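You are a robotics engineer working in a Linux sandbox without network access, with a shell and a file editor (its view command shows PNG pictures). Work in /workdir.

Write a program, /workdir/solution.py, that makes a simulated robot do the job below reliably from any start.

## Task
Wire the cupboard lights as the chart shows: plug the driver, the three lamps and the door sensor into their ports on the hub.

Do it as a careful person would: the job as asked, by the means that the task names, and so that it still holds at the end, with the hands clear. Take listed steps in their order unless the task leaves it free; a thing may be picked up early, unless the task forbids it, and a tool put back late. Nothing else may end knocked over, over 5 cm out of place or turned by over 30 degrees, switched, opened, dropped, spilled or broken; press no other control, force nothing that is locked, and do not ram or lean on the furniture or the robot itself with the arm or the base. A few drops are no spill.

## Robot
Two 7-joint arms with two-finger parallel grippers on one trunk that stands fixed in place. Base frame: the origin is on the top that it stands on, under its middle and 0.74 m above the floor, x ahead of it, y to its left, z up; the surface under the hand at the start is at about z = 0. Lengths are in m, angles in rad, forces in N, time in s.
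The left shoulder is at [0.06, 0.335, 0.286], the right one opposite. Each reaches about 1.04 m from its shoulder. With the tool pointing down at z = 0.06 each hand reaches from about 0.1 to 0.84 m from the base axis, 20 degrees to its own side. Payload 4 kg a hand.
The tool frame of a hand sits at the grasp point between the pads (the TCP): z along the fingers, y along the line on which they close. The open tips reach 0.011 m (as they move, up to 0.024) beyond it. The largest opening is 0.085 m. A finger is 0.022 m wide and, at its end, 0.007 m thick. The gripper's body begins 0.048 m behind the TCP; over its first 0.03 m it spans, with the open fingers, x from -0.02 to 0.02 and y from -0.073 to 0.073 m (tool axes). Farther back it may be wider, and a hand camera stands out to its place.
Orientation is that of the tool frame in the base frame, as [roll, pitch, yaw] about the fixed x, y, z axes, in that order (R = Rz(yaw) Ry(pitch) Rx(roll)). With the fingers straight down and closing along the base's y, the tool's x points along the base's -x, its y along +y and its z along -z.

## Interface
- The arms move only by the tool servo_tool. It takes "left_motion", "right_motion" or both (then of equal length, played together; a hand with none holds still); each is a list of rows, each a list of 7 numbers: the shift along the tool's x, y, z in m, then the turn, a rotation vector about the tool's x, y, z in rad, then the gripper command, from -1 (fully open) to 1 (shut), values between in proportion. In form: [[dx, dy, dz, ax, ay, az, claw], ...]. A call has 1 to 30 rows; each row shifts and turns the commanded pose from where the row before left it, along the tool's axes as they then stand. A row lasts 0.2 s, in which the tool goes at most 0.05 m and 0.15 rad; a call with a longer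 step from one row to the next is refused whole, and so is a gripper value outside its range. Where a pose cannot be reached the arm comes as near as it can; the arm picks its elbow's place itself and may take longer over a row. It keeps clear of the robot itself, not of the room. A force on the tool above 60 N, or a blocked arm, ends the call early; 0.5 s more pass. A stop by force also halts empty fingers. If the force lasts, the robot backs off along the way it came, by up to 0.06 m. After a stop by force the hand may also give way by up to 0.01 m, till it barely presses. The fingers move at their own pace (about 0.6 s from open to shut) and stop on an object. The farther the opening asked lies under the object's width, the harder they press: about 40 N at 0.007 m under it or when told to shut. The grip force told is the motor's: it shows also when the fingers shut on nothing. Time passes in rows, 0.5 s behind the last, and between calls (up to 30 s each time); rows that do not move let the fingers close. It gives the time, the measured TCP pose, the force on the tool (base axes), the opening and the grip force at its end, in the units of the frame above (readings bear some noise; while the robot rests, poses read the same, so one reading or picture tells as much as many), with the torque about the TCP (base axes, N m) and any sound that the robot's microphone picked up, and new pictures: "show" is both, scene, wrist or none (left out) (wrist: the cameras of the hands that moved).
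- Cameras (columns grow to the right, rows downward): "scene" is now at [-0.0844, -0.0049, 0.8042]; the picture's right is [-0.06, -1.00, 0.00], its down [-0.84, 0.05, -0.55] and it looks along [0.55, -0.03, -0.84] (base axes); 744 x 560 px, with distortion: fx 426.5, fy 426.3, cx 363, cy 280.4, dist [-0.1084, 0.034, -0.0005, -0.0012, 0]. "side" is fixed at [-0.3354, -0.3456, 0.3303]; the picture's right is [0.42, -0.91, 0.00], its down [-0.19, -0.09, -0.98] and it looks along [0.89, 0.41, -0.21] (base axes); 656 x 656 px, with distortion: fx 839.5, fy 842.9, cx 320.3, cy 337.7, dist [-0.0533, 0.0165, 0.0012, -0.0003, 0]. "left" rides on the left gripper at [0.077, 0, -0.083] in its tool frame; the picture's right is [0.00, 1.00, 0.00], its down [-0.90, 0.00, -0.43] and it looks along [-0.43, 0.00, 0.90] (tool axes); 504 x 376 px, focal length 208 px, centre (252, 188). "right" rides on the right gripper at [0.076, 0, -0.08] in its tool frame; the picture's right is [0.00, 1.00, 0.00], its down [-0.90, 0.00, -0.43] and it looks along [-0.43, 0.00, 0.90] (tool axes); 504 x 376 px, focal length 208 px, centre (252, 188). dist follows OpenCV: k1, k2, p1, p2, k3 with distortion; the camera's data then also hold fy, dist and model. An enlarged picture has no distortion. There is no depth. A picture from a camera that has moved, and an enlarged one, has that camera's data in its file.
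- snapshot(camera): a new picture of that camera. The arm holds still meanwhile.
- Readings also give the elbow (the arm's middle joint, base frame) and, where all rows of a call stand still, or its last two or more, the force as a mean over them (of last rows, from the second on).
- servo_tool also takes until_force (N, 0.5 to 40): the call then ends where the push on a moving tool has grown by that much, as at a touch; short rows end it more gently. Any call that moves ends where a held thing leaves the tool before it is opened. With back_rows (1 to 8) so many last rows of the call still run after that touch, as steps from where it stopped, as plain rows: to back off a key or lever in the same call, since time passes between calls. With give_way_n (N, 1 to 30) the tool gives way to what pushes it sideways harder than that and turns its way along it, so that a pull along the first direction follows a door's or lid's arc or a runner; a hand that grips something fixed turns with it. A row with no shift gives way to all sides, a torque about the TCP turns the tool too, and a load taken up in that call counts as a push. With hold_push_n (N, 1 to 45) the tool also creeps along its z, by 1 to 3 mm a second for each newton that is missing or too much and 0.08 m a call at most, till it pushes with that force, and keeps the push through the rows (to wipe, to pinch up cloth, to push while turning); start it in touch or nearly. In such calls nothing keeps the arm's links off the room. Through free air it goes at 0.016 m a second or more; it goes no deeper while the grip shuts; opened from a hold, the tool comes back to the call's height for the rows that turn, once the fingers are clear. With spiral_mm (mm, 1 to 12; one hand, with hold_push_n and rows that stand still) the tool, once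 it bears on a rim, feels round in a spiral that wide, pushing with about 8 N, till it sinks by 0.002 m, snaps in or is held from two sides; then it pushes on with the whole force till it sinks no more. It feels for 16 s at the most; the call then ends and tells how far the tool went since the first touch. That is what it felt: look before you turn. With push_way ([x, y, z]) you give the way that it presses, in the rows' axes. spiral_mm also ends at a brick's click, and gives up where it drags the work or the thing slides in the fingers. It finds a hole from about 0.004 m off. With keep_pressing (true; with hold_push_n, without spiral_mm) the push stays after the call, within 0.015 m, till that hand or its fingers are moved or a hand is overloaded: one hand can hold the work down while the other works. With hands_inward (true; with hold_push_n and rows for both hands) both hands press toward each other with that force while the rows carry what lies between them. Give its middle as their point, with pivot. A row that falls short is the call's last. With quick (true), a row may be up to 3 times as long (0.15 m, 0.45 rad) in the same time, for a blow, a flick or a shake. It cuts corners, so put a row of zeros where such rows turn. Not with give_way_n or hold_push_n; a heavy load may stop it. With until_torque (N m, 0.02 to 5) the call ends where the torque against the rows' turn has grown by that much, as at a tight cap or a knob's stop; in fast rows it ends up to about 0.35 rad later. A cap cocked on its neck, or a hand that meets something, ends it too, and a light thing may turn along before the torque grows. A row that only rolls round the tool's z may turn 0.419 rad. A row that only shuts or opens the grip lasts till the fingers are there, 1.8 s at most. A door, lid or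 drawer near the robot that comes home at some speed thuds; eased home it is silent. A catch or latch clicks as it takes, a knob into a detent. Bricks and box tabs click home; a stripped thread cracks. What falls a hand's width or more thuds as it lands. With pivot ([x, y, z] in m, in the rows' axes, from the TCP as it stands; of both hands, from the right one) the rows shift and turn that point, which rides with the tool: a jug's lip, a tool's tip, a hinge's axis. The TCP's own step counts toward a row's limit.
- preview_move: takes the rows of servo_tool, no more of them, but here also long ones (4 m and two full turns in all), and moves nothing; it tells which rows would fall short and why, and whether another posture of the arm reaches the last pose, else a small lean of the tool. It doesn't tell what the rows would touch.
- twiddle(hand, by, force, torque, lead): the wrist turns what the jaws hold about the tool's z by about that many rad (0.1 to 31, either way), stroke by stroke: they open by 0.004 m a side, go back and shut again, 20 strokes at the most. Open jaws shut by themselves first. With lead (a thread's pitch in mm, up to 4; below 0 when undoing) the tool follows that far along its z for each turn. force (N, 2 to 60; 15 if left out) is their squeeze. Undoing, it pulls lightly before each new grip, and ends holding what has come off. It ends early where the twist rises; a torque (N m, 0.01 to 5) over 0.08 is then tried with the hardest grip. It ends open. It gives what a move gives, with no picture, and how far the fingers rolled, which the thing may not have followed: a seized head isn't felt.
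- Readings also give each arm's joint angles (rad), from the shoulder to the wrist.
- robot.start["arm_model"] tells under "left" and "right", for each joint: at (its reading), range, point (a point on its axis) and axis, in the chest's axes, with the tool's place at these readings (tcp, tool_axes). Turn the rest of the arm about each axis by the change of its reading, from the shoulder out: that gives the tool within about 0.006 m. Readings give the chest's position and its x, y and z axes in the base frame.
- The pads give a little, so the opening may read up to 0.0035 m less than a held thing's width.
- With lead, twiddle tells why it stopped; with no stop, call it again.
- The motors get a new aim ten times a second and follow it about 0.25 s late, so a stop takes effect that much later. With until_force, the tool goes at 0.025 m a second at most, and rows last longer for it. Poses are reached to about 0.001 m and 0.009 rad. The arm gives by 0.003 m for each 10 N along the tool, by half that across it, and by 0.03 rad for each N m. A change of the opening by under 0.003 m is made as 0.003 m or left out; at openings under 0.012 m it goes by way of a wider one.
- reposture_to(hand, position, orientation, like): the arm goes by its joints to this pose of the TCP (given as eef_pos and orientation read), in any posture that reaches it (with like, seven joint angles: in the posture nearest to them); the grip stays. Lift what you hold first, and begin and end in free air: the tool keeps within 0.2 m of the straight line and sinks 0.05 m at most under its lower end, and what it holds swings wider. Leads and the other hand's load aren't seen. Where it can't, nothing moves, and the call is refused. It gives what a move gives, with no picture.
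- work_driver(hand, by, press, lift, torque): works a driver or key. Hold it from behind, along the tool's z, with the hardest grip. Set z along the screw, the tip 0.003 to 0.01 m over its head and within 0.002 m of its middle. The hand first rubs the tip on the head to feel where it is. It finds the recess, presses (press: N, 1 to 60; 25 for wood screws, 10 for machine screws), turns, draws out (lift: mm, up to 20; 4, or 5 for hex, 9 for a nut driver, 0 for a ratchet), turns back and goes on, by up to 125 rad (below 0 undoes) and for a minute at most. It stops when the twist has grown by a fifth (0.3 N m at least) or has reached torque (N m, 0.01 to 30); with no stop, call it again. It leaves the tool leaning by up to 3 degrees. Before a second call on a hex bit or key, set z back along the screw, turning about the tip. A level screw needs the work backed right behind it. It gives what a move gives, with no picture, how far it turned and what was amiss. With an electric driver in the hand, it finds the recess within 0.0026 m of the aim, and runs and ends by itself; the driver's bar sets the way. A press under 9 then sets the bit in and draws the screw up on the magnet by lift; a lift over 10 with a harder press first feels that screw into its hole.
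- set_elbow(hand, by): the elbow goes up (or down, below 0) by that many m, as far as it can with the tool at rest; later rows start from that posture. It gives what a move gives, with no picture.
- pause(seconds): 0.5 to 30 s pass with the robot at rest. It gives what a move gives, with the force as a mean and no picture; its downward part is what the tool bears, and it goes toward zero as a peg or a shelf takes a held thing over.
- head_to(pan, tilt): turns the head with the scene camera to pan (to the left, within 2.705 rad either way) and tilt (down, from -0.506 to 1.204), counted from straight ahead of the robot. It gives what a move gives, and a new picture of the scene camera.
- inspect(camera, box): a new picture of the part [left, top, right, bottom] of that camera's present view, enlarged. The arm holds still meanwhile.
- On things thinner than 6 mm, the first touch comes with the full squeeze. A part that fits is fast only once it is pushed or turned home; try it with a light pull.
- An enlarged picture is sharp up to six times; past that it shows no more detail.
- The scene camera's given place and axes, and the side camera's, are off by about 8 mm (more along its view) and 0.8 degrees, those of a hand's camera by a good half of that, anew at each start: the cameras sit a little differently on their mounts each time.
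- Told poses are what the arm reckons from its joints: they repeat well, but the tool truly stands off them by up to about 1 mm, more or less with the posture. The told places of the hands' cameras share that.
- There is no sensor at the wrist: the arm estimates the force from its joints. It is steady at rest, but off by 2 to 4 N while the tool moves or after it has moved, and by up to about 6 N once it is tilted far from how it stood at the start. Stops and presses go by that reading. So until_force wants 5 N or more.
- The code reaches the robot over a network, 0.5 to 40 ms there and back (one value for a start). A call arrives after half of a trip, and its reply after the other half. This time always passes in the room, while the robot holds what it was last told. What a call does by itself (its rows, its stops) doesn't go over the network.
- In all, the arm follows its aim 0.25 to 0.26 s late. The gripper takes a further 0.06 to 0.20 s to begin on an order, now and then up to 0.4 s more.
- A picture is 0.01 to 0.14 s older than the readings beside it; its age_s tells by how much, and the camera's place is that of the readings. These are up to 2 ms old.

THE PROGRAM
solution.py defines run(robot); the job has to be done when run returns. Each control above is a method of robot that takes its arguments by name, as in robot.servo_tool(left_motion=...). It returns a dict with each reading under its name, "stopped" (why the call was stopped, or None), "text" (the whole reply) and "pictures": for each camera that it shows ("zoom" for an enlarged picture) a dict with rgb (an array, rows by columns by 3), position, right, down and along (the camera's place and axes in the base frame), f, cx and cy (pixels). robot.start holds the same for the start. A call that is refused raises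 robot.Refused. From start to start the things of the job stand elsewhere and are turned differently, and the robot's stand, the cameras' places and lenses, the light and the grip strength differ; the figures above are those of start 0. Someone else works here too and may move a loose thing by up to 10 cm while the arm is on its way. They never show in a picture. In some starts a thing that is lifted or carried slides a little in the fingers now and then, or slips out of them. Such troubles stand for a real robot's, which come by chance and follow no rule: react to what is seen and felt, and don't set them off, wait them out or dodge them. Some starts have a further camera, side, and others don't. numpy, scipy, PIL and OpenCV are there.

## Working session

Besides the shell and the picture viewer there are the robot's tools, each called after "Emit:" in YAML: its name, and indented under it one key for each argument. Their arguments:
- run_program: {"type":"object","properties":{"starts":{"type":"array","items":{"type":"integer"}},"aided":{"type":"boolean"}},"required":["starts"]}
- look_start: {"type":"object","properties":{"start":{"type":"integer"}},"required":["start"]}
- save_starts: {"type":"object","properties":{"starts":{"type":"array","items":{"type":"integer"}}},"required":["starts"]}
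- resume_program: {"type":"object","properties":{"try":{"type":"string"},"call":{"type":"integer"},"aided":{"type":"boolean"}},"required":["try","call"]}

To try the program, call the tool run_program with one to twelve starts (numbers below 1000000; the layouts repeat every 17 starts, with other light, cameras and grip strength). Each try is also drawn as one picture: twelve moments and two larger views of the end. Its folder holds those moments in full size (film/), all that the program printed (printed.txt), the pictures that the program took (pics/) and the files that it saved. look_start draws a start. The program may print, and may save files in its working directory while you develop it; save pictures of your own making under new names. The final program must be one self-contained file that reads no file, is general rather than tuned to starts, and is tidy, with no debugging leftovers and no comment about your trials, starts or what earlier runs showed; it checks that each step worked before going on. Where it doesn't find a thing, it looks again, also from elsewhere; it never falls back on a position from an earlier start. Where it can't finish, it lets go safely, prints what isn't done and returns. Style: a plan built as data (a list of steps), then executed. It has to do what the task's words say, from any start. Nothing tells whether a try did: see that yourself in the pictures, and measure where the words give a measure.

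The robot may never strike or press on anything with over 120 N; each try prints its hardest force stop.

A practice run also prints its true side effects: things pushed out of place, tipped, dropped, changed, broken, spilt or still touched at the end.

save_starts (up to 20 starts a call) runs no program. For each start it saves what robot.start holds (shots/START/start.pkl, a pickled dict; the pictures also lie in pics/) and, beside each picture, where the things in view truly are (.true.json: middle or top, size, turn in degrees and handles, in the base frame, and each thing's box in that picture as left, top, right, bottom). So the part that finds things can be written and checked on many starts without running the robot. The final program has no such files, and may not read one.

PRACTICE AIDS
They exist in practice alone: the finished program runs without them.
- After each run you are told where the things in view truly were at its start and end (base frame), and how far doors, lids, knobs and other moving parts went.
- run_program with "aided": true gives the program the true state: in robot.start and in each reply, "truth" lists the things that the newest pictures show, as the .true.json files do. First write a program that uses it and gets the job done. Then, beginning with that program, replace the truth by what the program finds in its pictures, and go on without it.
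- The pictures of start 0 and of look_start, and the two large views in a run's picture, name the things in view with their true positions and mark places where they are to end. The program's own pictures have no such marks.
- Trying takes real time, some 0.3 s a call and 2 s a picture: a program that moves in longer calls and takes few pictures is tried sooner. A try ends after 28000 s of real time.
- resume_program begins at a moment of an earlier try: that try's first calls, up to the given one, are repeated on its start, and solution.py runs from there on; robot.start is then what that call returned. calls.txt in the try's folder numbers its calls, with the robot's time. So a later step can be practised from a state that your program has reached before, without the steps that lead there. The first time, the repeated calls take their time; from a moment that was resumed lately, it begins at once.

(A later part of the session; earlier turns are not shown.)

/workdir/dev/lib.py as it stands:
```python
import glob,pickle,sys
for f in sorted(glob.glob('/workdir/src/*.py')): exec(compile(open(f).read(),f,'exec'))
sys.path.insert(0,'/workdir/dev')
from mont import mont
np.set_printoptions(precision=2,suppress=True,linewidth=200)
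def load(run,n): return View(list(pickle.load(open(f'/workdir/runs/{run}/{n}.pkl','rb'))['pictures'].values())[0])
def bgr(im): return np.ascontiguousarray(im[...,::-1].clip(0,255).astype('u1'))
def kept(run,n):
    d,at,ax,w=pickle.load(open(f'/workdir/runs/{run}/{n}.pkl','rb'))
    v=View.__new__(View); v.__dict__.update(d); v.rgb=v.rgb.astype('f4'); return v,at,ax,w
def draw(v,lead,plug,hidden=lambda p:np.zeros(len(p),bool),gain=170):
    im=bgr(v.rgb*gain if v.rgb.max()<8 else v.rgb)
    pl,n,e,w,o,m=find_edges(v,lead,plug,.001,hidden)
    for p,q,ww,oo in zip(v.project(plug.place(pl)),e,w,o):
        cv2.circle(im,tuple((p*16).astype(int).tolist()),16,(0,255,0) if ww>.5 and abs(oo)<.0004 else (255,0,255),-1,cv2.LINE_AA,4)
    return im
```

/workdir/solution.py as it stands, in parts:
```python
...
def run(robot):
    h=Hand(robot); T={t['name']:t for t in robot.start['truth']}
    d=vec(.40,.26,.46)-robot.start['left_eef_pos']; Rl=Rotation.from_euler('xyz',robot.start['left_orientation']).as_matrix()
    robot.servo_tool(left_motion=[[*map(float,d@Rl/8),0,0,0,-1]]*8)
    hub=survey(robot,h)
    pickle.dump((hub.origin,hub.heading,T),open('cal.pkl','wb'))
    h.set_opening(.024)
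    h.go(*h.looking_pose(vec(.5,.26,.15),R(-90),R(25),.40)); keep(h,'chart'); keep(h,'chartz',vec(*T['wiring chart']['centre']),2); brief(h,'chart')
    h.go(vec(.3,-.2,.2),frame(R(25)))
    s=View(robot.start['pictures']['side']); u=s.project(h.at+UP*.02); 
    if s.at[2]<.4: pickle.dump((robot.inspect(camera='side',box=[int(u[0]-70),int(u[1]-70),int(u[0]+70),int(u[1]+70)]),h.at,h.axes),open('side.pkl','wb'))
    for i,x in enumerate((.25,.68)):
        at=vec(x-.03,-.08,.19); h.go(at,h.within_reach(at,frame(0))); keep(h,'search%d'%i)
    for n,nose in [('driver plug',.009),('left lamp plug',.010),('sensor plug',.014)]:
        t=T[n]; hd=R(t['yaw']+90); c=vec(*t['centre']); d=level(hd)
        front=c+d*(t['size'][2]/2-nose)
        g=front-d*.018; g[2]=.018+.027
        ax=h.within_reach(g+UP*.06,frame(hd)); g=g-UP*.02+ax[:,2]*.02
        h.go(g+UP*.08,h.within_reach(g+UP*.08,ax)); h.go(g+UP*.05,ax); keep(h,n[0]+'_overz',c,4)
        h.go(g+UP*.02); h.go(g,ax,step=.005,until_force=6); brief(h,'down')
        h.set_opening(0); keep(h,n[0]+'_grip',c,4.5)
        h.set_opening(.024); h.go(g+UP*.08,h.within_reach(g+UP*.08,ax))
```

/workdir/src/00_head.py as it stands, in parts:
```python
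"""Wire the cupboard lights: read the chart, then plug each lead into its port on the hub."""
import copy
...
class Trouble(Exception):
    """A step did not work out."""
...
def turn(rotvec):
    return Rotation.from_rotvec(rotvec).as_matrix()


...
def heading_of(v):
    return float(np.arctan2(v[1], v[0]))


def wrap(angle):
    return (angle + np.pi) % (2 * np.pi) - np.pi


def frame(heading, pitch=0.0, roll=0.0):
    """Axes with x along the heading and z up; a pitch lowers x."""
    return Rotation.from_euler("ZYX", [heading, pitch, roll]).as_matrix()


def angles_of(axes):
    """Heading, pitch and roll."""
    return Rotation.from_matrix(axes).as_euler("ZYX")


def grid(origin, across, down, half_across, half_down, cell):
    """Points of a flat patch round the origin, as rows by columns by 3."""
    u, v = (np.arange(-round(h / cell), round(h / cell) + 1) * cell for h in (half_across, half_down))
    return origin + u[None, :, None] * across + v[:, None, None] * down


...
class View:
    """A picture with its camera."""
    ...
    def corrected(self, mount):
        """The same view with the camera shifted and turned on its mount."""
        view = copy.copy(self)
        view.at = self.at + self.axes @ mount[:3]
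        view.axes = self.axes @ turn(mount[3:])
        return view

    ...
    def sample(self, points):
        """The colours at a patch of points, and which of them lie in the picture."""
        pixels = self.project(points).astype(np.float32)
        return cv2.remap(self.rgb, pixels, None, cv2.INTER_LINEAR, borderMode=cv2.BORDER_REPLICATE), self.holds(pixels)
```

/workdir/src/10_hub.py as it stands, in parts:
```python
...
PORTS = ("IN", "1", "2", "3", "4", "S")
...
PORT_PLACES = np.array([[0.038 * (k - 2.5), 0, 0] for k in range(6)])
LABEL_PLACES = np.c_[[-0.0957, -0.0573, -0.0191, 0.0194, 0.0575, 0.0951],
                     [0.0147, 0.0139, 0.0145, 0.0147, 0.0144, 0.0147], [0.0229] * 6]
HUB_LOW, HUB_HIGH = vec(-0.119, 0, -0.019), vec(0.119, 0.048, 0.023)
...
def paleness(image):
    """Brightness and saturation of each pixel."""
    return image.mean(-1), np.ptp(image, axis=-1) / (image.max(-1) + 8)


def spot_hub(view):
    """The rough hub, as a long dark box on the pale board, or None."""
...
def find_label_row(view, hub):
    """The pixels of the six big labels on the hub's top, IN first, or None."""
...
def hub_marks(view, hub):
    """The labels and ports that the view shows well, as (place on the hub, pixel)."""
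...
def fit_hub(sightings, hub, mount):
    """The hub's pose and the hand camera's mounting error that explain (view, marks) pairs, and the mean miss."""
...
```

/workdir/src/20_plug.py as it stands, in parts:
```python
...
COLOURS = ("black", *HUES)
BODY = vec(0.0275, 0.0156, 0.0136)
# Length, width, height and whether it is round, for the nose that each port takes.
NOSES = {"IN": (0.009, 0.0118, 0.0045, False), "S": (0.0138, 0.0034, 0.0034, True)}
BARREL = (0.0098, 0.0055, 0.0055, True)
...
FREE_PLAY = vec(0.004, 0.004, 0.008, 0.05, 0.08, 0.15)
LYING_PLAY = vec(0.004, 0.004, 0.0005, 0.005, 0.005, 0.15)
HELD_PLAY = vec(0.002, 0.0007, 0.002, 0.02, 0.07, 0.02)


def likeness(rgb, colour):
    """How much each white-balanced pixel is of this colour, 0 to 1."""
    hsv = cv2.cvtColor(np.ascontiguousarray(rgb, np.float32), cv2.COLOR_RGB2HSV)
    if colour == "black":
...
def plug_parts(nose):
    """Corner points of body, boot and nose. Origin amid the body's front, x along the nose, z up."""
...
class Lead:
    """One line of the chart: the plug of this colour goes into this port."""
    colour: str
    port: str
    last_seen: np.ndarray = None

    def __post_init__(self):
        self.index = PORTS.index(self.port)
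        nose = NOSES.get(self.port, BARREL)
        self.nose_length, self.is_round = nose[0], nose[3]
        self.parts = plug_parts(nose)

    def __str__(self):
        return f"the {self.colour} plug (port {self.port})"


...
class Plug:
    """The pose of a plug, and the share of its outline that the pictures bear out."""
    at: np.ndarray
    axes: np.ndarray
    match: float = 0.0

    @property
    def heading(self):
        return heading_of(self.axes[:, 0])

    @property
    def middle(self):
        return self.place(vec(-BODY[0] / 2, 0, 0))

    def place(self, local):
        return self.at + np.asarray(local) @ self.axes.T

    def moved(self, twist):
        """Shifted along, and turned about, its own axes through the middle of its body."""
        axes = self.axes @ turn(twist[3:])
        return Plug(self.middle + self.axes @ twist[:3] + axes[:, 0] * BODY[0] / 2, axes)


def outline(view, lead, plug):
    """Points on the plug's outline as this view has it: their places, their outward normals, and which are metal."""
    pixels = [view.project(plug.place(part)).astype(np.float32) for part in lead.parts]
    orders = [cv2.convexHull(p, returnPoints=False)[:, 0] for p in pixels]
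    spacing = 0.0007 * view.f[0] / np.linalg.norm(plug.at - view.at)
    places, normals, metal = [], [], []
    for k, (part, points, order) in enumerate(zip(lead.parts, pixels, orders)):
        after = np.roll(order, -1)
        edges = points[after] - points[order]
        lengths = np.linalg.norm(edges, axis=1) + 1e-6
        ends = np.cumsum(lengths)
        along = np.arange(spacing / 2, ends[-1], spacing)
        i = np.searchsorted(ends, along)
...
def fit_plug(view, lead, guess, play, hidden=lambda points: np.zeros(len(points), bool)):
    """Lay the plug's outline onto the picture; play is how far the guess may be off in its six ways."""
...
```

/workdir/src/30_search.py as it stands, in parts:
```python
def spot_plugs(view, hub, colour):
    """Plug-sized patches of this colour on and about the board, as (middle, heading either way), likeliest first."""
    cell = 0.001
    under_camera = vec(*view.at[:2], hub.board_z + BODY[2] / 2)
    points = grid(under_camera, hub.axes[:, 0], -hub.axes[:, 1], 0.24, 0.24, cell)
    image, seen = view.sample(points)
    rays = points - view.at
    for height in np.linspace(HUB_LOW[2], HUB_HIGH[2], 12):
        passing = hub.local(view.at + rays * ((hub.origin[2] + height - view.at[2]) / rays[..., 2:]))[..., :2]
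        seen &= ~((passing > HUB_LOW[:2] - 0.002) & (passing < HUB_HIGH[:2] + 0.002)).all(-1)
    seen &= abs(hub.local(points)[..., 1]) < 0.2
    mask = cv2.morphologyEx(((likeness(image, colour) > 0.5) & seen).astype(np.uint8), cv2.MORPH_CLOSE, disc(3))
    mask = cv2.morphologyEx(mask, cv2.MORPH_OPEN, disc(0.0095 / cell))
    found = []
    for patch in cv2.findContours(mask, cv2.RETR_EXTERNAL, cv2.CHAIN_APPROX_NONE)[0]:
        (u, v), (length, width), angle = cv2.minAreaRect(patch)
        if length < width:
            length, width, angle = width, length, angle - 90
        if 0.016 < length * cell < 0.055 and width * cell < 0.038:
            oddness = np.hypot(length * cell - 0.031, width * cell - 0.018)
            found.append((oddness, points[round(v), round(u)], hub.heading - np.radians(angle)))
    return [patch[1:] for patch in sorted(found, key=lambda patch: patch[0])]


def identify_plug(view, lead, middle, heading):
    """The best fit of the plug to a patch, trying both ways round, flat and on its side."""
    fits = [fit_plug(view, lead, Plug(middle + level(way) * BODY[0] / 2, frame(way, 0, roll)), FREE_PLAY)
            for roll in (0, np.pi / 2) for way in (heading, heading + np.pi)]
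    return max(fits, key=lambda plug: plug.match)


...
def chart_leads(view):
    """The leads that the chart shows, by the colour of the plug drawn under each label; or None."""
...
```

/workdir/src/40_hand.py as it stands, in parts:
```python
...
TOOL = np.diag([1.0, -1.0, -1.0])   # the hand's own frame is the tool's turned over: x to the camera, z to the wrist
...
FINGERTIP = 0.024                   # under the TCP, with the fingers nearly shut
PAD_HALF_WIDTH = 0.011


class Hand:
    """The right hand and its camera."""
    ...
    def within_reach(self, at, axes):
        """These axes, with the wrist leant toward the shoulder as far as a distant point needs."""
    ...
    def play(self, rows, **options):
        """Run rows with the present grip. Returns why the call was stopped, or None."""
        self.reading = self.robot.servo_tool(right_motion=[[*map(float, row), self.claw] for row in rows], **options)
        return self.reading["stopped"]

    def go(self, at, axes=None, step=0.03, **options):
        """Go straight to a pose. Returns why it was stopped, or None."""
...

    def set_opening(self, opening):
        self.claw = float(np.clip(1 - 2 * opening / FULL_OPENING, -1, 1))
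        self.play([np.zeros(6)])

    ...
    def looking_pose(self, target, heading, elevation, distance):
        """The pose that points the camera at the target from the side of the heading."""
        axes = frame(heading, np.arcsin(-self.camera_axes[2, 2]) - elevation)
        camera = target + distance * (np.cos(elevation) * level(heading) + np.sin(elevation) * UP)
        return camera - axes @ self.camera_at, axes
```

```bash
cd /workdir; python - <<'E'
s=open('src/30_search.py').read()
s=s.replace('''    seen &= abs(hub.local(points)[..., 1]) < 0.2
''','''    clear_of_fingers = rays @ view.axes[:, 1] < 0.07 * (rays @ view.axes[:, 2])
    seen &= clear_of_fingers & (abs(hub.local(points)[..., 1]) < 0.2)
''')
open('src/30_search.py','w').write(s)
s=open('src/40_hand.py').read()
s=s.replace('''    def set_opening(self''','''    def travel(self, at, axes):
        """Go through free air to a pose, never lower on the way than the safe height."""
        if self.at[2] < SAFE_HEIGHT - 0.01:
            above = vec(*self.at[:2], SAFE_HEIGHT)
            self.go(above, self.within_reach(above, self.axes), step=0.015)
        stopped = self.go(at, self.within_reach(at, axes))
        if stopped or np.linalg.norm(self.at - at) > 0.01:
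            raise Trouble(f"the hand did not get there ({stopped or 'out of reach'})")

    def set_opening(self''')
s=s.replace('''PAD_HALF_WIDTH = 0.011
''','''PAD_HALF_WIDTH = 0.011
PAD_THICKNESS = 0.007
SAFE_HEIGHT = 0.11                  # of the TCP, for the fingers to clear the hub
''')
s=s.replace('''        return self.reading["stopped"]
''','''        if self.reading["stopped"]: log("STOPPED", self.reading["stopped"])  #DBG
        return self.reading["stopped"]
''')
open('src/40_hand.py','w').write(s)
E
cat > src/45_dbg.py <<'E'
LOG = open("log.txt", "w")  #DBG
np.set_printoptions(precision=1, suppress=True, linewidth=200)  #DBG
def log(*a): print(*a, file=LOG, flush=True)  #DBG
def pose(p): return f"{p.at*1e3} {np.degrees(angles_of(p.axes))} m={getattr(p,'match',0):.2f}"  #DBG
def brief(h, tag): log(tag, "t", h.reading["t"], pose(h)[:-7], "F", h.force, "w", h.width, "j7", round(np.degrees(h.reading["right_joint angles"][6])), [l[:90] for l in h.reading["text"].split("\n") if "heard" in l])  #DBG
def keep(tag, view, *more, n=[0]): import pickle; n[0] += 1; pickle.dump((view.__dict__ | {"rgb": view.rgb.astype("f2")}, *more), open(f"k{n[0]:03d}_{tag}.pkl", "wb"))  #DBG
E
cat > src/50_job.py <<'E'
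# ---------------------------------------------------------------- the job

OPENING = 0.022             # round a plug; narrow enough to pass between its neighbours
GRIP_SETBACK = 0.018        # of the TCP behind the body's front
STANDOFF = 0.025            # of the body's front from the hub, while it is carried along
HARDEST_PUSH = 32.0
ARM_GIVE = 0.00055          # m for each N of a level push
# Heading from the hub's x and elevation (degrees), and distance, of the camera.
OVERVIEWS = [(90, 90, 0.2), (-90, 70, 0.2), (90, 75, 0.25), (-90, 80, 0.25), (0, 80, 0.25)]
CLOSE_VIEWS = [(-120, 45, 0.19), (-90, 35, 0.19), (-60, 45, 0.19), (0, 65, 0.19), (90, 75, 0.16)]
# Places in the hub's frame over which to look for the chart, and for plugs.
CHART_STATIONS = [(0.07, -0.02, 0.27), (0.0, -0.06, 0.23), (0.18, -0.04, 0.27), (-0.1, -0.04, 0.27), (0.07, -0.12, 0.3)]
PLUG_STATIONS = [(x, y) for y in (0.0, -0.12, 0.12) for x in (-0.19, 0.25, 0.03, 0.38)]
# Where to aim, across and up from a port's middle, one try after the other.
AIMS = [(0, 0), (0, 0), (0, 0.0015), (0, -0.0015), (0.0015, 0), (-0.0015, 0), (0, 0.003), (0, -0.003)]


class Job:
    """The steps of the work, and what has been found out so far."""

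    def __init__(self, robot):
        self.robot = robot
        self.hand = Hand(robot)
        self.hub = None
        self.leads = {}

    # ------------------------------------------------------------ getting ready

    def make_room(self):
        """Raise the idle left hand and move it aside."""
        reading = self.robot.start
        at = vec(*reading["left_eef_pos"])
        axes = Rotation.from_euler("xyz", reading["left_orientation"]).as_matrix()
        raised = vec(*at[:2], max(at[2], 0.46))
        legs = (raised - at, vec(0.40, 0.26, raised[2]) - raised)
        self.robot.servo_tool(left_motion=[[*map(float, leg @ axes / 8), 0, 0, 0, -1] for leg in legs for _ in range(8)])
        self.hand.set_opening(OPENING)

    def rough_hub(self):
        hub = spot_hub(View(self.robot.start["pictures"]["scene"]))
        for x, pan, tilt in ((0.3, 0, 1.0), (0.45, -0.2, 0.85), (0.6, 0.2, 1.1)):
            if hub is None:
                self.hand.travel(vec(x, -0.3, 0.3), frame(np.pi / 2))
                hub = spot_hub(View(self.robot.head_to(pan=pan, tilt=tilt)["pictures"]["scene"]))
            if hub is None:
                self.hand.travel(vec(x, -0.08, 0.28), frame(np.pi / 2))
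                hub = spot_hub(self.hand.view())
        if hub is None:
            raise Trouble("the hub is not to be seen")
        return hub

    def survey_hub(self):
        """Find the hub exactly, and with it the hand camera's mounting error, from all round."""
        hand, hub, sightings = self.hand, self.rough_hub(), []

        def look(heading, elevation, distance):
            target = hub.place(LABEL_PLACES.mean(0) * (elevation > 50))
            hand.travel(*hand.looking_pose(target, hub.heading + np.radians(heading), np.radians(elevation), distance))
            return hand.picture(target, 1.45)

        for station in OVERVIEWS:
            if len(sightings) < 2:
                picture = look(*station)
                row = find_label_row(picture.corrected(hand.mount), hub)
                if row is not None:
                    sightings.append((picture, list(zip(LABEL_PLACES, row))))
                    hub, hand.mount, _ = fit_hub(sightings, hub, hand.mount)
        if len(sightings) < 2:
            raise Trouble("the hub's labels cannot be read")
        for station in CLOSE_VIEWS:
            picture = look(*station)
            marks = hub_marks(picture.corrected(hand.mount), hub)
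            if marks:
                sightings.append((picture, marks))
                hub, hand.mount, _ = fit_hub(sightings, hub, hand.mount)
        sightings = [(picture, hub_marks(picture.corrected(hand.mount), hub) or marks) for picture, marks in sightings]
        hub, hand.mount, miss = fit_hub(sightings, hub, hand.mount)
        log("hub", [len(m) for _, m in sightings], hub.origin * 1e3, round(np.degrees(hub.heading), 2), hand.mount * 1e3, round(miss, 2))  #DBG
        if miss > 0.6 or sum(len(marks) for _, marks in sightings) < 22:
            raise Trouble("the views of the hub do not agree")
        self.hub = hub
        hand.white = board_colour(sightings[0][0].corrected(hand.mount), hub)
        log("white", hand.white)  #DBG

    def read_chart(self):
        hand, hub = self.hand, self.hub
        for station in CHART_STATIONS:
            target = hub.place(station) + 0.4 * hub.axes[:, 1] - 0.08 * UP
            hand.travel(*hand.looking_pose(target, hub.heading - np.pi / 2, np.arctan(0.2), 0.41))
            for zoom in (1.6, 1.0):
                view = hand.view(target - 0.12 * UP, zoom)
                keep("chart", view)  #DBG
                leads = chart_leads(view)
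                if leads:
                    self.leads = {lead.port: lead for lead in leads}
                    print("The chart shows:", ", ".join(map(str, leads)))
                    return
        raise Trouble("the chart cannot be read")

    # ------------------------------------------------------------ finding a plug

    def look_down_on(self, point, height):
        """Bring the camera over a point, with the picture's long side along the hub."""
        axes = frame(self.hub.heading + np.pi / 2)
        self.hand.travel(point + height * UP - axes @ self.hand.camera_at, axes)

    def find(self, lead):
        """The plug's pose: look where it last was, then all over the board, and closely at whatever may be it."""
        hand, hub = self.hand, self.hub
        side = np.sign(PORT_PLACES[lead.index, 0])
        stations = sorted(PLUG_STATIONS, key=lambda xy: (abs(xy[1]), abs(xy[0] - 0.2 * side)))
        places = [hub.place((x, y, HUB_LOW[2])) for x, y in stations]
        for place in places if lead.last_seen is None else [lead.last_seen, *places]:
            self.look_down_on(place + 0.03 * hub.axes[:, 1], 0.24)
            wide = hand.view()
            keep("wide", wide, hub.origin, hub.heading, lead.colour, lead.port)  #DBG
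            for middle, _ in spot_plugs(wide, hub, lead.colour)[:3]:
                log("candidate", middle * 1e3)  #DBG
                if np.linalg.norm(middle - hand.shoulder) > 0.97:
                    continue
                self.look_down_on(middle, 0.18)
                close = hand.view(middle, 4)
                keep("close", close, hub.origin, hub.heading, lead.colour, lead.port)  #DBG
                for patch in spot_plugs(close, hub, lead.colour)[:2]:
                    plug = identify_plug(close, lead, *patch)
                    log("identified", pose(plug))  #DBG
                    if plug.match > 0.7:
                        lead.last_seen = plug.middle
                        return plug
        raise Trouble("it is not to be found")

    def look_again(self, lead, plug):
        """The plug's pose from where the hand now is, or None if it is no longer there."""
        view = self.hand.view(plug.middle, 4)
        keep("hover", view, plug.at, plug.axes, lead.colour, lead.port)  #DBG
        free = fit_plug(view, lead, plug, FREE_PLAY)
        flat = Plug(vec(*free.at[:2], self.hub.board_z + REST_HEIGHT), frame(free.heading))
        lying = fit_plug(view, lead, flat, LYING_PLAY)
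        log("hover free", pose(free), "lying", pose(lying))  #DBG
        best = lying if lying.match > max(0.85, free.match - 0.08) else free
        return best if best.match > 0.65 else None

    # ------------------------------------------------------------ taking it

    def grasp_pose(self, plug, clearance):
        """Fingers down round the body, the camera on the nose's side, the tips this far over the plug's underside."""
        hand = self.hand
        point = plug.place(vec(-GRIP_SETBACK, 0, 0))
        bearing = hand.bearing(point)
        heading = bearing + np.clip(wrap(plug.heading - bearing), -WRIST_RANGE, WRIST_RANGE)
        axes = hand.within_reach(point + 0.075 * UP, frame(heading))
        corner = abs(axes[2, :2]) @ (0.7 * PAD_HALF_WIDTH, OPENING / 2 + PAD_THICKNESS)
        tips = clearance + max(0, corner - 0.0015) - REST_HEIGHT
        return point + axes[:, 2] * (FINGERTIP + tips / axes[2, 2]), axes

    def take(self, lead, clearance):
        """Grip the plug. Returns its pose in the hand."""
        hand = self.hand
        for _ in range(4):
            plug = self.find(lead)
            at, axes = self.grasp_pose(plug, clearance)
            hand.travel(vec(*at[:2], SAFE_HEIGHT), axes)
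            hand.go(at + 0.05 * UP, axes, step=0.01)
            plug = self.look_again(lead, plug)
            if plug:
                break
        else:
            raise Trouble("it does not stay where it is seen")
        at, axes = self.grasp_pose(plug, clearance)
        askew = abs(wrap(plug.heading - heading_of(axes[:, 0])))
        if askew > 0.06:
            hand.set_opening(OPENING + BODY[0] * np.sin(askew))
        hand.go(at + 0.035 * UP, axes, step=0.01)
        hand.go(at, axes, step=0.005, until_force=7)
        brief(hand, "down"); log("  wanted", at * 1e3)  #DBG
        if hand.at[2] > at[2] + 0.004:
            raise Trouble("something is in the way of the fingers")
        hand.set_opening(0)
        brief(hand, "shut")  #DBG
        if not self.holding:
            raise Trouble("the fingers did not get it")
        x, _, z = (plug.place(vec(-GRIP_SETBACK, 0, 0)) - hand.at) @ hand.axes
        _, pitch, roll = angles_of(hand.axes.T @ plug.axes)
        axes = frame(0, pitch, np.pi / 2 * (hand.width < 0.0148))
        return Plug(vec(x, 0, z) + GRIP_SETBACK * axes[:, 0], axes)

    @property
    def holding(self):
        return 0.0115 < self.hand.width < 0.0178

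    def check_grip(self, lead, grip):
        """The plug's pose in the hand as the camera now has it, since it may have slid."""
        hand = self.hand

        def by_the_pads(points):
            local = (points - hand.at) @ hand.axes
            return (abs(local[:, 1]) > hand.width / 2 - 0.0012) & (local[:, 0] < PAD_HALF_WIDTH + 0.001)

        if not self.holding:
            raise Trouble("it slipped out of the fingers")
        expected = grip.carried_by(hand)
        view = hand.view(expected.place(vec(-0.01, 0, 0)), 4)
        keep("held", view, hand.at, hand.axes, hand.width, grip.at, grip.axes, lead.colour, lead.port)  #DBG
        best = fit_plug(view, lead, expected, HELD_PLAY, by_the_pads)
        for x, z, pitch in SLIDES:
            if best.match < 0.85:
                other = fit_plug(view, lead, expected.moved(vec(x, 0, z, 0, pitch, 0)), 2 * HELD_PLAY, by_the_pads)
                best = other if other.match > best.match + 0.08 else best
        seen = best.seen_from(hand)
        log("grip", pose(grip), "seen", pose(seen))  #DBG
        if best.match < 0.5:
            return None
        slid = np.linalg.norm(seen.place(lead.tip) - grip.place(lead.tip)) > 0.0018
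        return seen if slid else grip.toward(seen, 0.4)

    # ------------------------------------------------------------ plugging it in

    def hand_pose(self, lead, grip, offset):
        """The hand's pose that holds the plug square to its port, this far from home in the hub's axes."""
        pitch = np.clip(-angles_of(grip.axes)[1], -0.35, 0.35)
        axes = frame(self.hub.heading + np.pi / 2, pitch)
        tip = self.hub.place(PORT_PLACES[lead.index] + offset + (0, lead.nose_length, 0))
        return tip - axes @ grip.place(lead.tip), axes

    def offset(self, lead, plug):
        """How far the plug is from home, in the hub's axes, going by its tip."""
        return self.hub.local(plug.place(lead.tip)) - PORT_PLACES[lead.index] - (0, lead.nose_length, 0)

    def bring(self, at, axes=None, step=0.01):
        stopped = self.hand.go(at, axes, step, until_force=12)
        brief(self.hand, "carry")  #DBG
        if not self.holding:
            raise Trouble("it slipped out of the fingers")
        if stopped:
            raise Trouble(f"it caught on something ({stopped})")

    def carry(self, lead, grip):
        """Carry the plug low round the hub's end and along its front, so that the cord stays on the board."""
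        hand, hub = self.hand, self.hub
        goal, axes = self.hand_pose(lead, grip, vec(0, -STANDOFF, 0))
        (x, y, _), (port_x, lane, height) = hub.local(hand.at), hub.local(goal)
        others = [PORT_PLACES[other.index, 0] for other in self.leads.values() if other.is_in]
        passes_others = any(min(x, port_x) < other < max(x, port_x) or abs(other - x) < 0.045 for other in others)
        height += 0.024 if passes_others else 0.008
        self.bring(hub.place((x, y, max(height, hub.local(hand.at)[2]))))
        past_end = HUB_HIGH[0] + 0.04
        if abs(x) < past_end:
            x, y = (x, lane) if y < 0 else (np.sign(x) * past_end, y)
            self.bring(hub.place((x, y, height)))
        turning_place = hub.place((x, lane, height))
        self.bring(turning_place, hand.within_reach(turning_place, axes))
        self.bring(hub.place((port_x, lane, height)), axes)
        self.bring(goal, axes)

    def fits_port(self, lead, grip):
        """Whether the plug can go home as it is held: firmly, about level, and with the pads clear of the hub."""
        _, pitch, roll = angles_of(grip.axes)
        pad_edge = (vec(PAD_HALF_WIDTH, 0, 0) + np.outer((-FINGERTIP, 0.005), UP) - grip.at) @ grip.axes[:, 0]
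        return (abs(pitch) < 0.3 and pad_edge.max() < -0.001 and grip.middle[2] > -FINGERTIP - 0.001
                and grip.middle[0] < PAD_HALF_WIDTH and (lead.is_round or abs(roll) < 0.3))

    def set_down(self, plug_bottom):
        """Lower what the hand holds onto the board and let it go."""
        hand = self.hand
        lowest = min(plug_bottom, hand.at[2] - FINGERTIP - 0.002)
        hand.go(hand.at + (self.hub.board_z - lowest) * UP, step=0.005, until_force=6)
        hand.set_opening(OPENING)

    def push(self, lead, grip):
        """Push straight on till the plug snaps home or will go no farther, then ease off. Returns whether it went in."""
        hand, inward = self.hand, self.hub.axes[:, 1]
        idle = hand.force
        for _ in range(30):
            load = (idle - hand.force) @ inward
            depth = self.offset(lead, grip.carried_by(hand))[1]
            log("   push", self.offset(lead, grip.carried_by(hand)) * 1e3, hand.force - idle, "snap" if "snap" in hand.reading["text"] else "")  #DBG
            snapped = "snap" in hand.reading["text"] and depth > -0.004
            on_rim = depth < 0.003 - lead.nose_length and load > 16
            if snapped or on_rim or load > HARDEST_PUSH or depth > 0.004 or not self.holding:
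                break
            hand.shift(inward * (0.0025 if load < 5 else 0.0015))
        if load > 3:
            hand.shift(-inward * ARM_GIVE * (load - 1))
        brief(hand, "eased")  #DBG
        return snapped or depth > -0.0015

    def insert(self, lead, grip):
        """Line the plug up and push it home; where it jams, draw back, look at the grip again and aim anew."""
        hand = self.hand
        for across, up in AIMS:
            grip = self.check_grip(lead, grip)
            if grip is None or not self.fits_port(lead, grip):
                self.set_down(grip.carried_by(hand).middle[2] - REST_HEIGHT if grip else np.inf)
                raise Trouble("it has to be gripped anew")
            for gap in (0.007, 0.0035):
                hand.go(*self.hand_pose(lead, grip, vec(across, -lead.nose_length - gap, up)), step=0.005)
            if self.push(lead, grip):
                return
            hand.go(hand.at - self.hub.axes[:, 1] * (STANDOFF + self.offset(lead, grip.carried_by(hand))[1]), step=0.004)
        self.set_down(grip.carried_by(hand).middle[2] - REST_HEIGHT)
        raise Trouble("it does not go in")

    def sits_home(self, lead):
        """Whether the camera, from straight above, sees the plug with its body against the hub."""
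        hub = self.hub
        home = Plug(hub.place(PORT_PLACES[lead.index]), frame(hub.heading + np.pi / 2))
        self.look_down_on(home.middle, 0.165)
        view = self.hand.view(home.middle, 3.5)
        keep("home", view, hub.origin, hub.heading, lead.colour, lead.port)  #DBG
        plug = max((fit_plug(view, lead, home.moved(vec(-out, 0, 0, 0, 0, 0)), SEATED_PLAY,
                             lambda points: hub.local(points)[:, 1] > -0.004) for out in (0, 0.005)),
                   key=lambda fit: fit.match)
        across, depth, _ = self.offset(lead, plug)
        log("home", lead.colour, self.offset(lead, plug) * 1e3, pose(plug))  #DBG
        return plug.match > 0.5 and abs(across) < 0.003 and depth > -0.0019

    def connect(self, port):
        """Plug in the lead that the chart gives for this port, if it gives one."""
        lead, hand = self.leads.get(port), self.hand
        if lead is None or (lead.tries and self.sits_home(lead)):
            return
        lead.is_in = False
        lead.tries += 1
        log("=====", lead, lead.tries)  #DBG
        grip = self.take(lead, 0.003 if lead.tries % 2 else 0.0045)
        try:
            across, depth, up = self.offset(lead, grip.carried_by(hand))
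            if np.hypot(across, up) < 0.004 and depth > -lead.nose_length:
                self.push(lead, grip)
            else:
                self.carry(lead, grip)
                self.insert(lead, grip)
        finally:
            lead.last_seen = grip.carried_by(hand).middle
        hand.set_opening(OPENING)
        lead.is_in = self.sits_home(lead)
        if not lead.is_in:
            raise Trouble("it is not home")

    # ------------------------------------------------------------ finishing

    def let_go(self):
        """Put down whatever the hand holds, and raise the hand."""
        hand = self.hand
        if self.hub and hand.claw > 0.9 and hand.width > 0.002:
            self.set_down(np.inf)
        hand.set_opening(OPENING)
        if hand.at[2] < SAFE_HEIGHT:
            hand.go(vec(*hand.at[:2], SAFE_HEIGHT), step=0.01)

    def withdraw(self):
        self.hand.travel(vec(0.4, -0.22, 0.25), frame(np.pi / 2))


@dataclass
class Step:
    name: str
    action: str
    arguments: tuple = ()
    tries: int = 2
    vital: bool = False     # whether the rest depends on it


PLAN = [
    Step("make room", "make_room"),
    Step("find the hub", "survey_hub", vital=True),
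    Step("read the chart", "read_chart", vital=True),
    *(Step(f"wire port {port}", "connect", (port,), tries=7) for port in PORTS),
    *(Step(f"check port {port}", "connect", (port,), tries=3) for port in PORTS),
    Step("withdraw", "withdraw"),
]


def carry_out(job, step):
    for _ in range(step.tries):
        try:
            getattr(job, step.action)(*step.arguments)
            return True
        except (Trouble, job.robot.Refused) as trouble:
            print(f"{step.name}: {trouble}")
            log("TROUBLE", step.name, trouble)  #DBG
            job.let_go()
    return False


def run(robot):
    job = Job(robot)
    for step in PLAN:
        if not carry_out(job, step) and step.vital:
            print(f"Not done: could not {step.name}, so nothing is plugged in.")
            return
    left = [str(lead) for lead in job.leads.values() if not lead.is_in]
    print("Not done: " + ", ".join(left) if left else "All five plugs are in their ports.")
E
python - <<'E'
s=open('/workdir/src/20_plug.py').read()
s=s.replace('''    last_seen: np.ndarray = None
''','''    last_seen: np.ndarray = None
    tries: int = 0
    is_in: bool = False
''')
s=s.replace('''        self.parts = plug_parts(nose)
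''','''        self.tip = vec(self.nose_length, 0, 0)
        self.parts = plug_parts(nose)
''')
s=s.replace('''+ axes[:, 0] * BODY[0] / 2, axes)
''','''+ axes[:, 0] * BODY[0] / 2, axes)

    def toward(self, other, share):
        """A pose this share of the way to the other one."""
        rotvec = Rotation.from_matrix(self.axes.T @ other.axes).as_rotvec()
        return Plug(self.at + share * (other.at - self.at), self.axes @ turn(share * rotvec), other.match)

    def seen_from(self, hand):
        """This pose in the hand's frame."""
        return Plug((self.at - hand.at) @ hand.axes, hand.axes.T @ self.axes, self.match)

    def carried_by(self, hand):
        """This pose in the hand, in the base frame."""
        return Plug(hand.at + hand.axes @ self.at, hand.axes @ self.axes, self.match)
''')
s=s.replace('''HELD_PLAY = vec(0.002, 0.0007, 0.002, 0.02, 0.07, 0.02)
''','''HELD_PLAY = vec(0.002, 0.0007, 0.002, 0.02, 0.07, 0.02)
SEATED_PLAY = vec(0.004, 0.002, 0.0007, 0.02, 0.01, 0.02)
# Ways in which a plug may have slid between the pads: along, up, and in pitch.
SLIDES = [(0, -0.005, 0), (0.005, 0, 0), (-0.005, 0, 0), (0, -0.002, 0.25), (0, -0.002, -0.25), (0, -0.003, 0.55),
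          (0, -0.003, -0.55)]
''')
s=s.replace('''BODY = vec(0.0275, 0.0156, 0.0136)
''','''BODY = vec(0.0275, 0.0156, 0.0136)
REST_HEIGHT = 0.007     # of a lying plug's axis
''')
open('/workdir/src/20_plug.py','w').write(s)
s=open('/workdir/src/40_hand.py').read()
s=s.replace('''    def travel(self''','''    def shift(self, way):
        """Move the arm's aim by this much, whatever load the hand bears."""
        self.play([[*(way @ self.axes @ TOOL), 0, 0, 0]])

    def travel(self''')
s=s.replace('''PAD_THICKNESS = 0.007
''','''PAD_THICKNESS = 0.007
WRIST_RANGE = np.radians(168)       # of the hand's heading, either way from its bearing
''')
open('/workdir/src/40_hand.py','w').write(s)
s=open('/workdir/src/10_hub.py').read()
s=s.rstrip()+'''


def board_colour(view, hub):
    """The colour of the white board round the hub."""
    points = grid(hub.place((0, HUB_HIGH[1] / 2, HUB_LOW[2])), hub.axes[:, 0], hub.axes[:, 1], 0.2, 0.065, 0.002)
    image, seen = view.sample(points)
    grey, saturation = paleness(image)
    pale = seen & (saturation < 0.25)
    return np.median(image[pale & (grey >= np.percentile(grey[pale], 65))], axis=0)


'''
open('/workdir/src/10_hub.py','w').write(s)
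E
cat > build.py <<'E'
import sys,glob,re
final='final' in sys.argv
parts=[open(f).read().strip('\n') for f in sorted(glob.glob('/workdir/src/*.py'))]
if final: parts=['\n'.join(l for l in p.split('\n') if not l.endswith('#DBG')) for p in parts]
open('/workdir/solution.py','w').write('\n\n\n'.join(p for p in parts if p.strip())+'\n')
E
sed -i "s|for f in sorted(glob.glob('/workdir/src/\*.py')): exec|import os\nos.chdir('/workdir/dev')\nfor f in sorted(glob.glob('/workdir/src/*.py')): exec|" dev/lib.py
python build.py; python -m pyflakes solution.py; python -c "import ast;ast.parse(open('solution.py').read())"; wc -l solution.py
```

```text
1068 solution.py
python3.13: No module named pyflakes
```

Emit:
run_program:
  starts: [0]

```text
start 0: the program ran to its end; ended at 269 s after 203 calls; force stops 0; side effects: none; picture: runs/007_start0/film.png
truly, at the start (base frame, m): driver lead middle [0.139, -0.021, 0.02]; driver plug middle [0.187, -0.087, 0.025], turned -91.0 degrees; left lamp lead middle [0.362, 0.03, 0.02]; left lamp plug middle [0.266, -0.051, 0.025], turned 178.0 degrees; middle lamp lead middle [0.635, 0.041, 0.02]; middle lamp plug middle [0.589, -0.093, 0.025], turned -179.0 degrees; right lamp lead middle [0.799, -0.021, 0.02]; right lamp plug middle [0.704, -0.075, 0.025], turned 173.0 degrees; sensor lead middle [0.927, -0.041, 0.02]; sensor plug middle [0.786, -0.1, 0.025], turned 80.0 degrees; wiring chart middle [0.556, 0.244, 0.133], turned 3.0 degrees
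truly, at the end (base frame, m): driver lead middle [0.255, -0.073, 0.022]; driver plug middle [0.335, -0.084, 0.037], turned 0.0 degrees; left lamp lead middle [0.342, -0.046, 0.027]; left lamp plug middle [0.373, -0.084, 0.037], turned 0.0 degrees; middle lamp lead middle [0.536, -0.047, 0.023]; middle lamp plug middle [0.449, -0.084, 0.037], turned 0.0 degrees; right lamp lead middle [0.618, -0.068, 0.022]; right lamp plug middle [0.487, -0.084, 0.037], turned 0.0 degrees; sensor lead middle [0.757, -0.111, 0.024]; sensor plug middle [0.525, -0.082, 0.037], turned 0.0 degrees; wiring chart middle [0.556, 0.244, 0.133], turned 3.0 degrees
IN {'black': 0.33, 'red': 0.0, 'yellow': 0.0, 'green': 0.0, 'blue': 0.0}
1 {'black': 0.0, 'red': 0.27, 'yellow': 0.0, 'green': 0.0, 'blue': 0.0}
2 {'black': 0.0, 'red': 0.0, 'yellow': 0.0, 'green': 0.0, 'blue': 0.0}
3 {'black': 0.0, 'red': 0.0, 'yellow': 0.26, 'green': 0.0, 'blue': 0.0}
4 {'black': 0.0, 'red': 0.0, 'yellow': 0.0, 'green': 0.0, 'blue': 0.29}
S {'black': 0.01, 'red': 0.0, 'yellow': 0.0, 'green': 0.24, 'blue': 0.0}
The chart shows: the black plug (port IN), the red plug (port 1), the yellow plug (port 3), the blue plug (port 4), the green plug (port S)
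All five plugs are in their ports.
```

```bash
cd /workdir; cat runs/007_start0/log.txt
```

```text
hub [6, 6, 6, 6, 6, 5, 6] [430.  -75.   36.6] 0.26 [ -2.9  -2.  -14.2   2.5  -1.2  -4.9] 0.16
white [158.  156.1 159. ]
===== the black plug (port IN) 1
candidate [180.4 -86.9  24.4]
identified [196.1 -86.4  25.4] [-0.8 -1.7  0.6] m=0.99
hover free [196.3 -86.6  24.8] [-1.  -1.5 -0.3] m=0.98 lying [196.2 -86.6  24.5] [-1.  -0.8 -0.1] m=0.98
down t 51.8 [178.5 -85.8  44.1] [-1.2 -0.3 -0. ] F [ 0.1 -0.8 -0.8] w 0.0217 j7 -60 []
  wanted [178.2 -86.3  44.2]
shut t 52.9 [178.4 -86.   44.2] [-1.2  0.   0.1] F [-0.3 -0.6 -1.1] w 0.016 j7 -59 []
carry t 54.2 [178.1 -86.   65. ] [-1.2  0.  -0. ] F [-1.2  0.6 -2.7] w 0.016 j7 -60 []
carry t 57.6 [ 178.9 -118.9   64.7] [90.1  0.8 -0.2] F [-0.4 -0.9  0. ] w 0.016 j7 1 []
carry t 64.3 [ 335.7 -117.4   64.3] [90.   0.8 -0.1] F [-0.5  0.4 -0.4] w 0.016 j7 26 []
carry t 65.2 [ 335.3 -118.5   56.5] [90.5  0.7  0.4] F [ 0.6  1.  -0.4] w 0.016 j7 26 []
grip [ 17.8   0.  -19.7] [ 0.  -0.8  0. ] m=0.00 seen [ 17.3   0.3 -20.3] [0.2 0.6 0.1] m=0.98
   push [ -0.  -13.2  -0.1] [0. 0. 0.] 
   push [  0.6 -10.6  -0.2] [ 1.  -0.3 -0.5] 
   push [-0.4 -8.6 -0.5] [ 0.3 -1.  -0.2] 
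   push [ 0.2 -7.1 -0.6] [ 0.7 -4.3  1.4] 
   push [ 0.2 -6.7 -0.5] [ 0.7 -7.4  2.6] 
   push [ 0.2 -6.5 -0.6] [ 0.5 -9.6  3. ] 
   push [-0.  -5.2 -0.6] [ 0.5 -9.8  2.7] 
   push [-0.1 -4.9 -0.7] [  0.7 -11.2   3.1] 
   push [-0.  -4.6 -0.5] [  0.8 -13.3   4. ] 
   push [ 0.  -4.2 -0.5] [  0.9 -14.9   4.5] 
   push [ 0.   0.2 -0.7] [  0.4 -10.    3.6] snap
eased t 74.9 [335.2 -92.7  56. ] [90.1  0.4 -0. ] F [ 1.2 -3.3  1.2] w 0.016 j7 23 []
home black [-0.3  0.6  0.2] [334.6 -74.9  36.7] [90.4  0.  -0.1] m=1.00
===== the red plug (port 1) 1
candidate [266.3 -44.7  24.4]
identified [265.5 -59.6  23.9] [-91.5   2.2   0.8] m=1.00
hover free [265.7 -59.6  24.5] [-91.6  -0.1  -0.8] m=1.00 lying [265.8 -59.6  24.4] [-91.5  -0.   -0.3] m=1.00
down t 92.0 [266.1 -41.6  44.5] [-91.9   0.2  -0.2] F [ 0.6 -0.2 -0.6] w 0.0217 j7 -131 []
  wanted [266.3 -41.6  44.4]
shut t 93.1 [266.  -41.8  44.3] [-91.9   0.2  -0.2] F [ 0.6 -0.1 -0.6] w 0.016 j7 -131 []
carry t 95.1 [266.  -40.9  80.5] [-91.9  -0.2  -0.1] F [-0.8 -0.6 -2.8] w 0.016 j7 -133 []
carry t 101.0 [ 266.5 -119.3   80.8] [90.3 -0.1 -0.1] F [ 0.7  0.1 -1.7] w 0.016 j7 8 []
carry t 105.8 [ 372.8 -117.5   80.1] [90.5  0.2  0. ] F [-0.3 -0.9 -1.4] w 0.016 j7 22 []
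carry t 107.3 [ 373.5 -117.5   56.7] [90.5  0.1  0. ] F [ 0.9 -1.2 -0.1] w 0.016 j7 20 []
grip [ 17.8   0.  -19.8] [ 0.  -0.2  0. ] m=0.00 seen [ 17.4   0.2 -19.8] [-0.2 -0.3 -0.2] m=1.00
   push [ -0.5 -12.9   0. ] [0. 0. 0.] 
   push [ -0.3 -10.9   0. ] [ 0.6 -0.2 -0.6] 
   push [-0.3 -9.2 -0.1] [ 0.9 -1.2 -0.1] 
   push [-0.2 -7.7 -0.1] [ 0.1 -4.   0.3] 
   push [-0.  -6.8 -0.1] [ 0.2 -5.7  1.1] 
   push [-0.1 -6.4 -0.1] [ 1.9 -8.1  1.3] 
   push [-0.3 -5.4 -0.2] [ 0.7 -8.3  2.4] 
   push [-0.4 -5.1 -0.2] [ 2.3 -9.6  1.9] 
   push [-0.2 -4.9 -0.2] [  2.3 -10.9   2.1] 
   push [-0.2 -4.4 -0.2] [  1.8 -12.7   2.5] 
   push [-0.1 -3.7 -0.3] [  1.5 -15.3   3.7] 
   push [-0.1  0.  -0.3] [  0.5 -12.5   2.4] snap
eased t 117.8 [373.  -92.7  56.4] [90.3  0.6  0. ] F [ 0.8 -4.3  0.1] w 0.016 j7 18 []
home red [-0.7  0.3  1.9] [372.3 -75.   38.4] [90.4 -0.3 -0.3] m=1.00
===== the yellow plug (port 3) 1
candidate [588.3 -87.6  24.4]
identified [ 588.8 -101.5   25.3] [-88.9  -0.3   0.3] m=1.00
hover free [ 589.6 -101.4   24.9] [-88.9  -0.7  -0.4] m=1.00 lying [ 589.7 -101.4   24.7] [-88.8  -0.   -0.1] m=1.00
down t 136.3 [588.9 -83.2  44.2] [-88.6  -0.1   0.1] F [ 0.9 -1.6 -1. ] w 0.0217 j7 -111 []
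  wanted [589.3 -83.4  44.7]
shut t 137.2 [589.  -83.1  44.4] [-88.6  -0.1   0.1] F [ 0.9 -1.6 -0.8] w 0.016 j7 -111 []
carry t 138.6 [589.6 -82.6  64.9] [-88.7  -0.1   0.2] F [ 1.1 -1.4 -2.2] w 0.016 j7 -111 []
carry t 144.5 [ 589.3 -118.5   64.1] [90.6 -0.3 -0.2] F [-0.7 -0.3 -1.5] w 0.016 j7 43 []
carry t 150.6 [ 449.3 -117.3   64.1] [90.  -0.2  0.1] F [ 1.  -1.4 -1.2] w 0.016 j7 28 []
carry t 151.4 [ 449.7 -117.8   56.4] [90.5  0.2  0.2] F [-0.6 -1.  -0.4] w 0.016 j7 27 []
grip [ 18.3   0.  -19.7] [0.  0.1 0. ] m=0.00 seen [ 18.    0.2 -20.1] [-0.1 -0.  -0.2] m=1.00
   push [ -0.1 -13.9  -0.4] [0. 0. 0.] 
   push [ -0.6 -11.1  -0.8] [0.7 0.6 0. ] 
   push [-0.1 -9.3 -0.1] [ 0.4 -1.  -0.8] 
   push [-0.1 -8.  -0.1] [-0.7 -3.9  0.3] 
   push [ 0.  -6.9 -0.1] [-1.2 -5.8  1.1] 
   push [-0.  -6.6 -0.1] [-1.6 -8.1  1.7] 
   push [-0.  -5.7  0.1] [-1.2 -8.9  2. ] 
   push [ 0.1 -5.4  0.1] [ -1.3 -10.3   2.3] 
   push [-0.  -5.   0.1] [ -1.3 -12.4   3.2] 
   push [-0.  -4.6  0.1] [ -1.5 -14.    3.9] 
   push [-0.2 -4.2  0. ] [ -1.7 -15.4   4.2] 
   push [ 0.1 -0.2 -0.2] [  0.  -11.8   1.7] snap
eased t 161.9 [449.  -93.2  56.5] [89.9  0.4  0.2] F [ 0.4 -3.9 -0.9] w 0.016 j7 25 []
home yellow [-0.3  0.5  4.4] [448.6 -74.5  40.8] [89.8 -1.1  0.1] m=1.00
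===== the blue plug (port 4) 1
candidate [704.3 -69.4  24.4]
identified [702.2 -84.   24.6] [-96.8   0.5   0.3] m=1.00
hover free [702.6 -84.1  24.6] [-96.9   0.1  -0.3] m=1.00 lying [702.7 -84.1  24.7] [-96.9   0.1  -0.1] m=1.00
down t 180.3 [704.4 -66.9  44.1] [-96.8  -0.3  -0. ] F [ 0.   0.  -0.1] w 0.0217 j7 -123 []
  wanted [704.8 -66.2  44.7]
shut t 181.4 [704.6 -66.9  44.6] [-96.8  -0.2  -0. ] F [ 0.3 -0.3  0. ] w 0.016 j7 -123 []
carry t 182.7 [705.2 -66.1  64.3] [-96.8  -0.2  -0. ] F [ 1.2  0.2 -1.5] w 0.016 j7 -122 []
carry t 188.9 [ 704.7 -116.2   64. ] [89.9 -0.3 -0.2] F [-0.1 -0.3 -1.8] w 0.016 j7 56 []
carry t 198.2 [ 487.1 -117.9   64.9] [90.4 -0.3  0.1] F [ 2.3 -1.1 -1. ] w 0.016 j7 32 []
carry t 199.1 [ 487.1 -117.2   56. ] [90.4 -0.3  0.2] F [ 0.5 -0.1 -0.1] w 0.016 j7 31 []
grip [ 17.2   0.  -20. ] [0.  0.3 0. ] m=0.00 seen [ 16.9   0.3 -19.9] [ 0.1 -0.7 -0.4] m=1.00
   push [ -0.5 -13.8  -0.8] [0. 0. 0.] 
   push [ -0.5 -11.1  -0.1] [-0.2  0.2 -0.3] 
   push [-0.  -9.3 -0.3] [-0.2 -0.2  0. ] 
   push [-0.3 -8.  -0.2] [-0.7 -3.   0.5] 
   push [-0.2 -7.4 -0.2] [-0.3 -5.2  1. ] 
   push [-0.1 -7.  -0.1] [-0.5 -6.9  1.6] 
   push [-0.1 -5.8 -0.3] [-0.9 -7.4  1.9] 
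   push [-0.1 -5.3 -0.2] [-1.3 -9.6  2.3] 
   push [-0.2 -5.1 -0.3] [ -1.3 -11.3   3. ] 
   push [-0.2 -4.7 -0.4] [ -1.4 -12.7   3.1] 
   push [-0.2 -4.6 -0.2] [ -1.6 -14.4   3.5] 
   push [-0.2 -4.2 -0.2] [ -1.9 -15.8   3.8] 
   push [-0.1 -0.3 -0.4] [ -1.1 -12.2   3. ] snap
eased t 210.2 [487.1 -92.   56.3] [90.3  0.2  0.2] F [ 0.3 -4.1  0.8] w 0.016 j7 29 []
home blue [-0.7  0.1  1.5] [486.3 -74.7  38. ] [90.5 -0.2 -0.3] m=0.98
===== the green plug (port S) 1
candidate [ 795.1 -101.6   24.4]
identified [778.6 -99.   24.8] [169.8   0.3  -1.8] m=1.00
hover free [779.7 -99.3  23.6] [170.2   0.3  -0.5] m=0.99 lying [779.6 -99.3  23.7] [170.2   0.   -0.4] m=1.00
down t 225.0 [ 792.9 -103.4   44.8] [169.8  10.8  -5.4] F [0.2 0.  0. ] w 0.0217 j7 140 []
  wanted [ 793.1 -103.7   44.8]
shut t 225.9 [ 792.9 -103.5   44.8] [169.3  10.8  -5.4] F [-0.4 -0.2 -1.2] w 0.016 j7 139 []
carry t 227.3 [ 793.6 -103.4   65.9] [169.3  10.8  -5.4] F [-0.6 -1.1 -1.4] w 0.016 j7 140 []
carry t 230.2 [ 792.9 -112.5   65.3] [ 88.8   6.6 -13.4] F [1.3 0.  0. ] w 0.016 j7 58 []
carry t 241.5 [ 525.  -111.7   66. ] [90.2 10.7 -0.1] F [ 2.5 -0.9 -1.3] w 0.016 j7 31 []
carry t 242.4 [ 525.3 -113.2   57.4] [90.2 10.7 -0.1] F [ 0.8 -0.3  0. ] w 0.016 j7 31 []
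grip [ 17.5   0.  -18.2] [  0.  -10.8   0. ] m=0.00 seen [ 17.8   0.5 -16.7] [  0.7 -11.4  -0.1] m=1.00
   push [  0.2 -17.8   0.1] [0. 0. 0.] 
   push [  0.5 -15.8  -0. ] [0.1 0.  0.1] 
   push [ -0.1 -13.2  -0.8] [ 0.  -3.1 -2.7] 
   push [ -0.2 -11.5  -1.1] [-0.4 -4.8 -2. ] 
   push [  0.  -10.3  -1.2] [-0.9 -7.5 -0.9] 
   push [ 0.2 -7.5 -1. ] [-1.3 -6.3 -0.9] 
   push [ 0.2 -7.1 -1. ] [-1.7 -8.2 -0.3] 
   push [ 0.  -6.8 -1.1] [-2.2 -9.5  0. ] 
   push [-0.  -6.5 -1.2] [ -2.6 -10.7   0.4] 
   push [ 0.1 -5.9 -1.2] [ -3.2 -11.6  -0.1] 
   push [ 0.  -5.8 -1.2] [ -4.  -13.1   1. ] 
   push [ 0.  -5.6 -1.2] [ -2.8 -14.4   0.9] 
   push [-0.2 -5.1 -1.1] [ -2.9 -16.5   1.9] 
   push [ 0.1 -1.1 -1.2] [ -2.1 -13.1   1. ] snap
eased t 255.7 [525.1 -89.5  56.2] [90.  11.3 -0.3] F [ 0.  -4.8 -1.6] w 0.016 j7 30 []
home green [-0.5  0.1  3.7] [524.5 -74.5  40. ] [90.4 -1.2 -1.4] m=1.00
home black [-0.3  0.6  0.5] [334.7 -74.9  37. ] [90.2 -0.1 -0.6] m=0.98
home red [-0.5  0.3  1.5] [372.5 -75.   38. ] [90.4  0.1 -0.4] m=1.00
home yellow [-0.2  0.1  3.2] [448.6 -74.8  39.6] [89.7 -0.9  0.3] m=1.00
home blue [-0.4  0.4  3.5] [486.5 -74.3  39.9] [89.9 -1.2 -1.1] m=0.99
home green [-0.5  0.1  3.2] [524.4 -74.5  39.5] [90.2 -0.8 -2.4] m=1.00
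```

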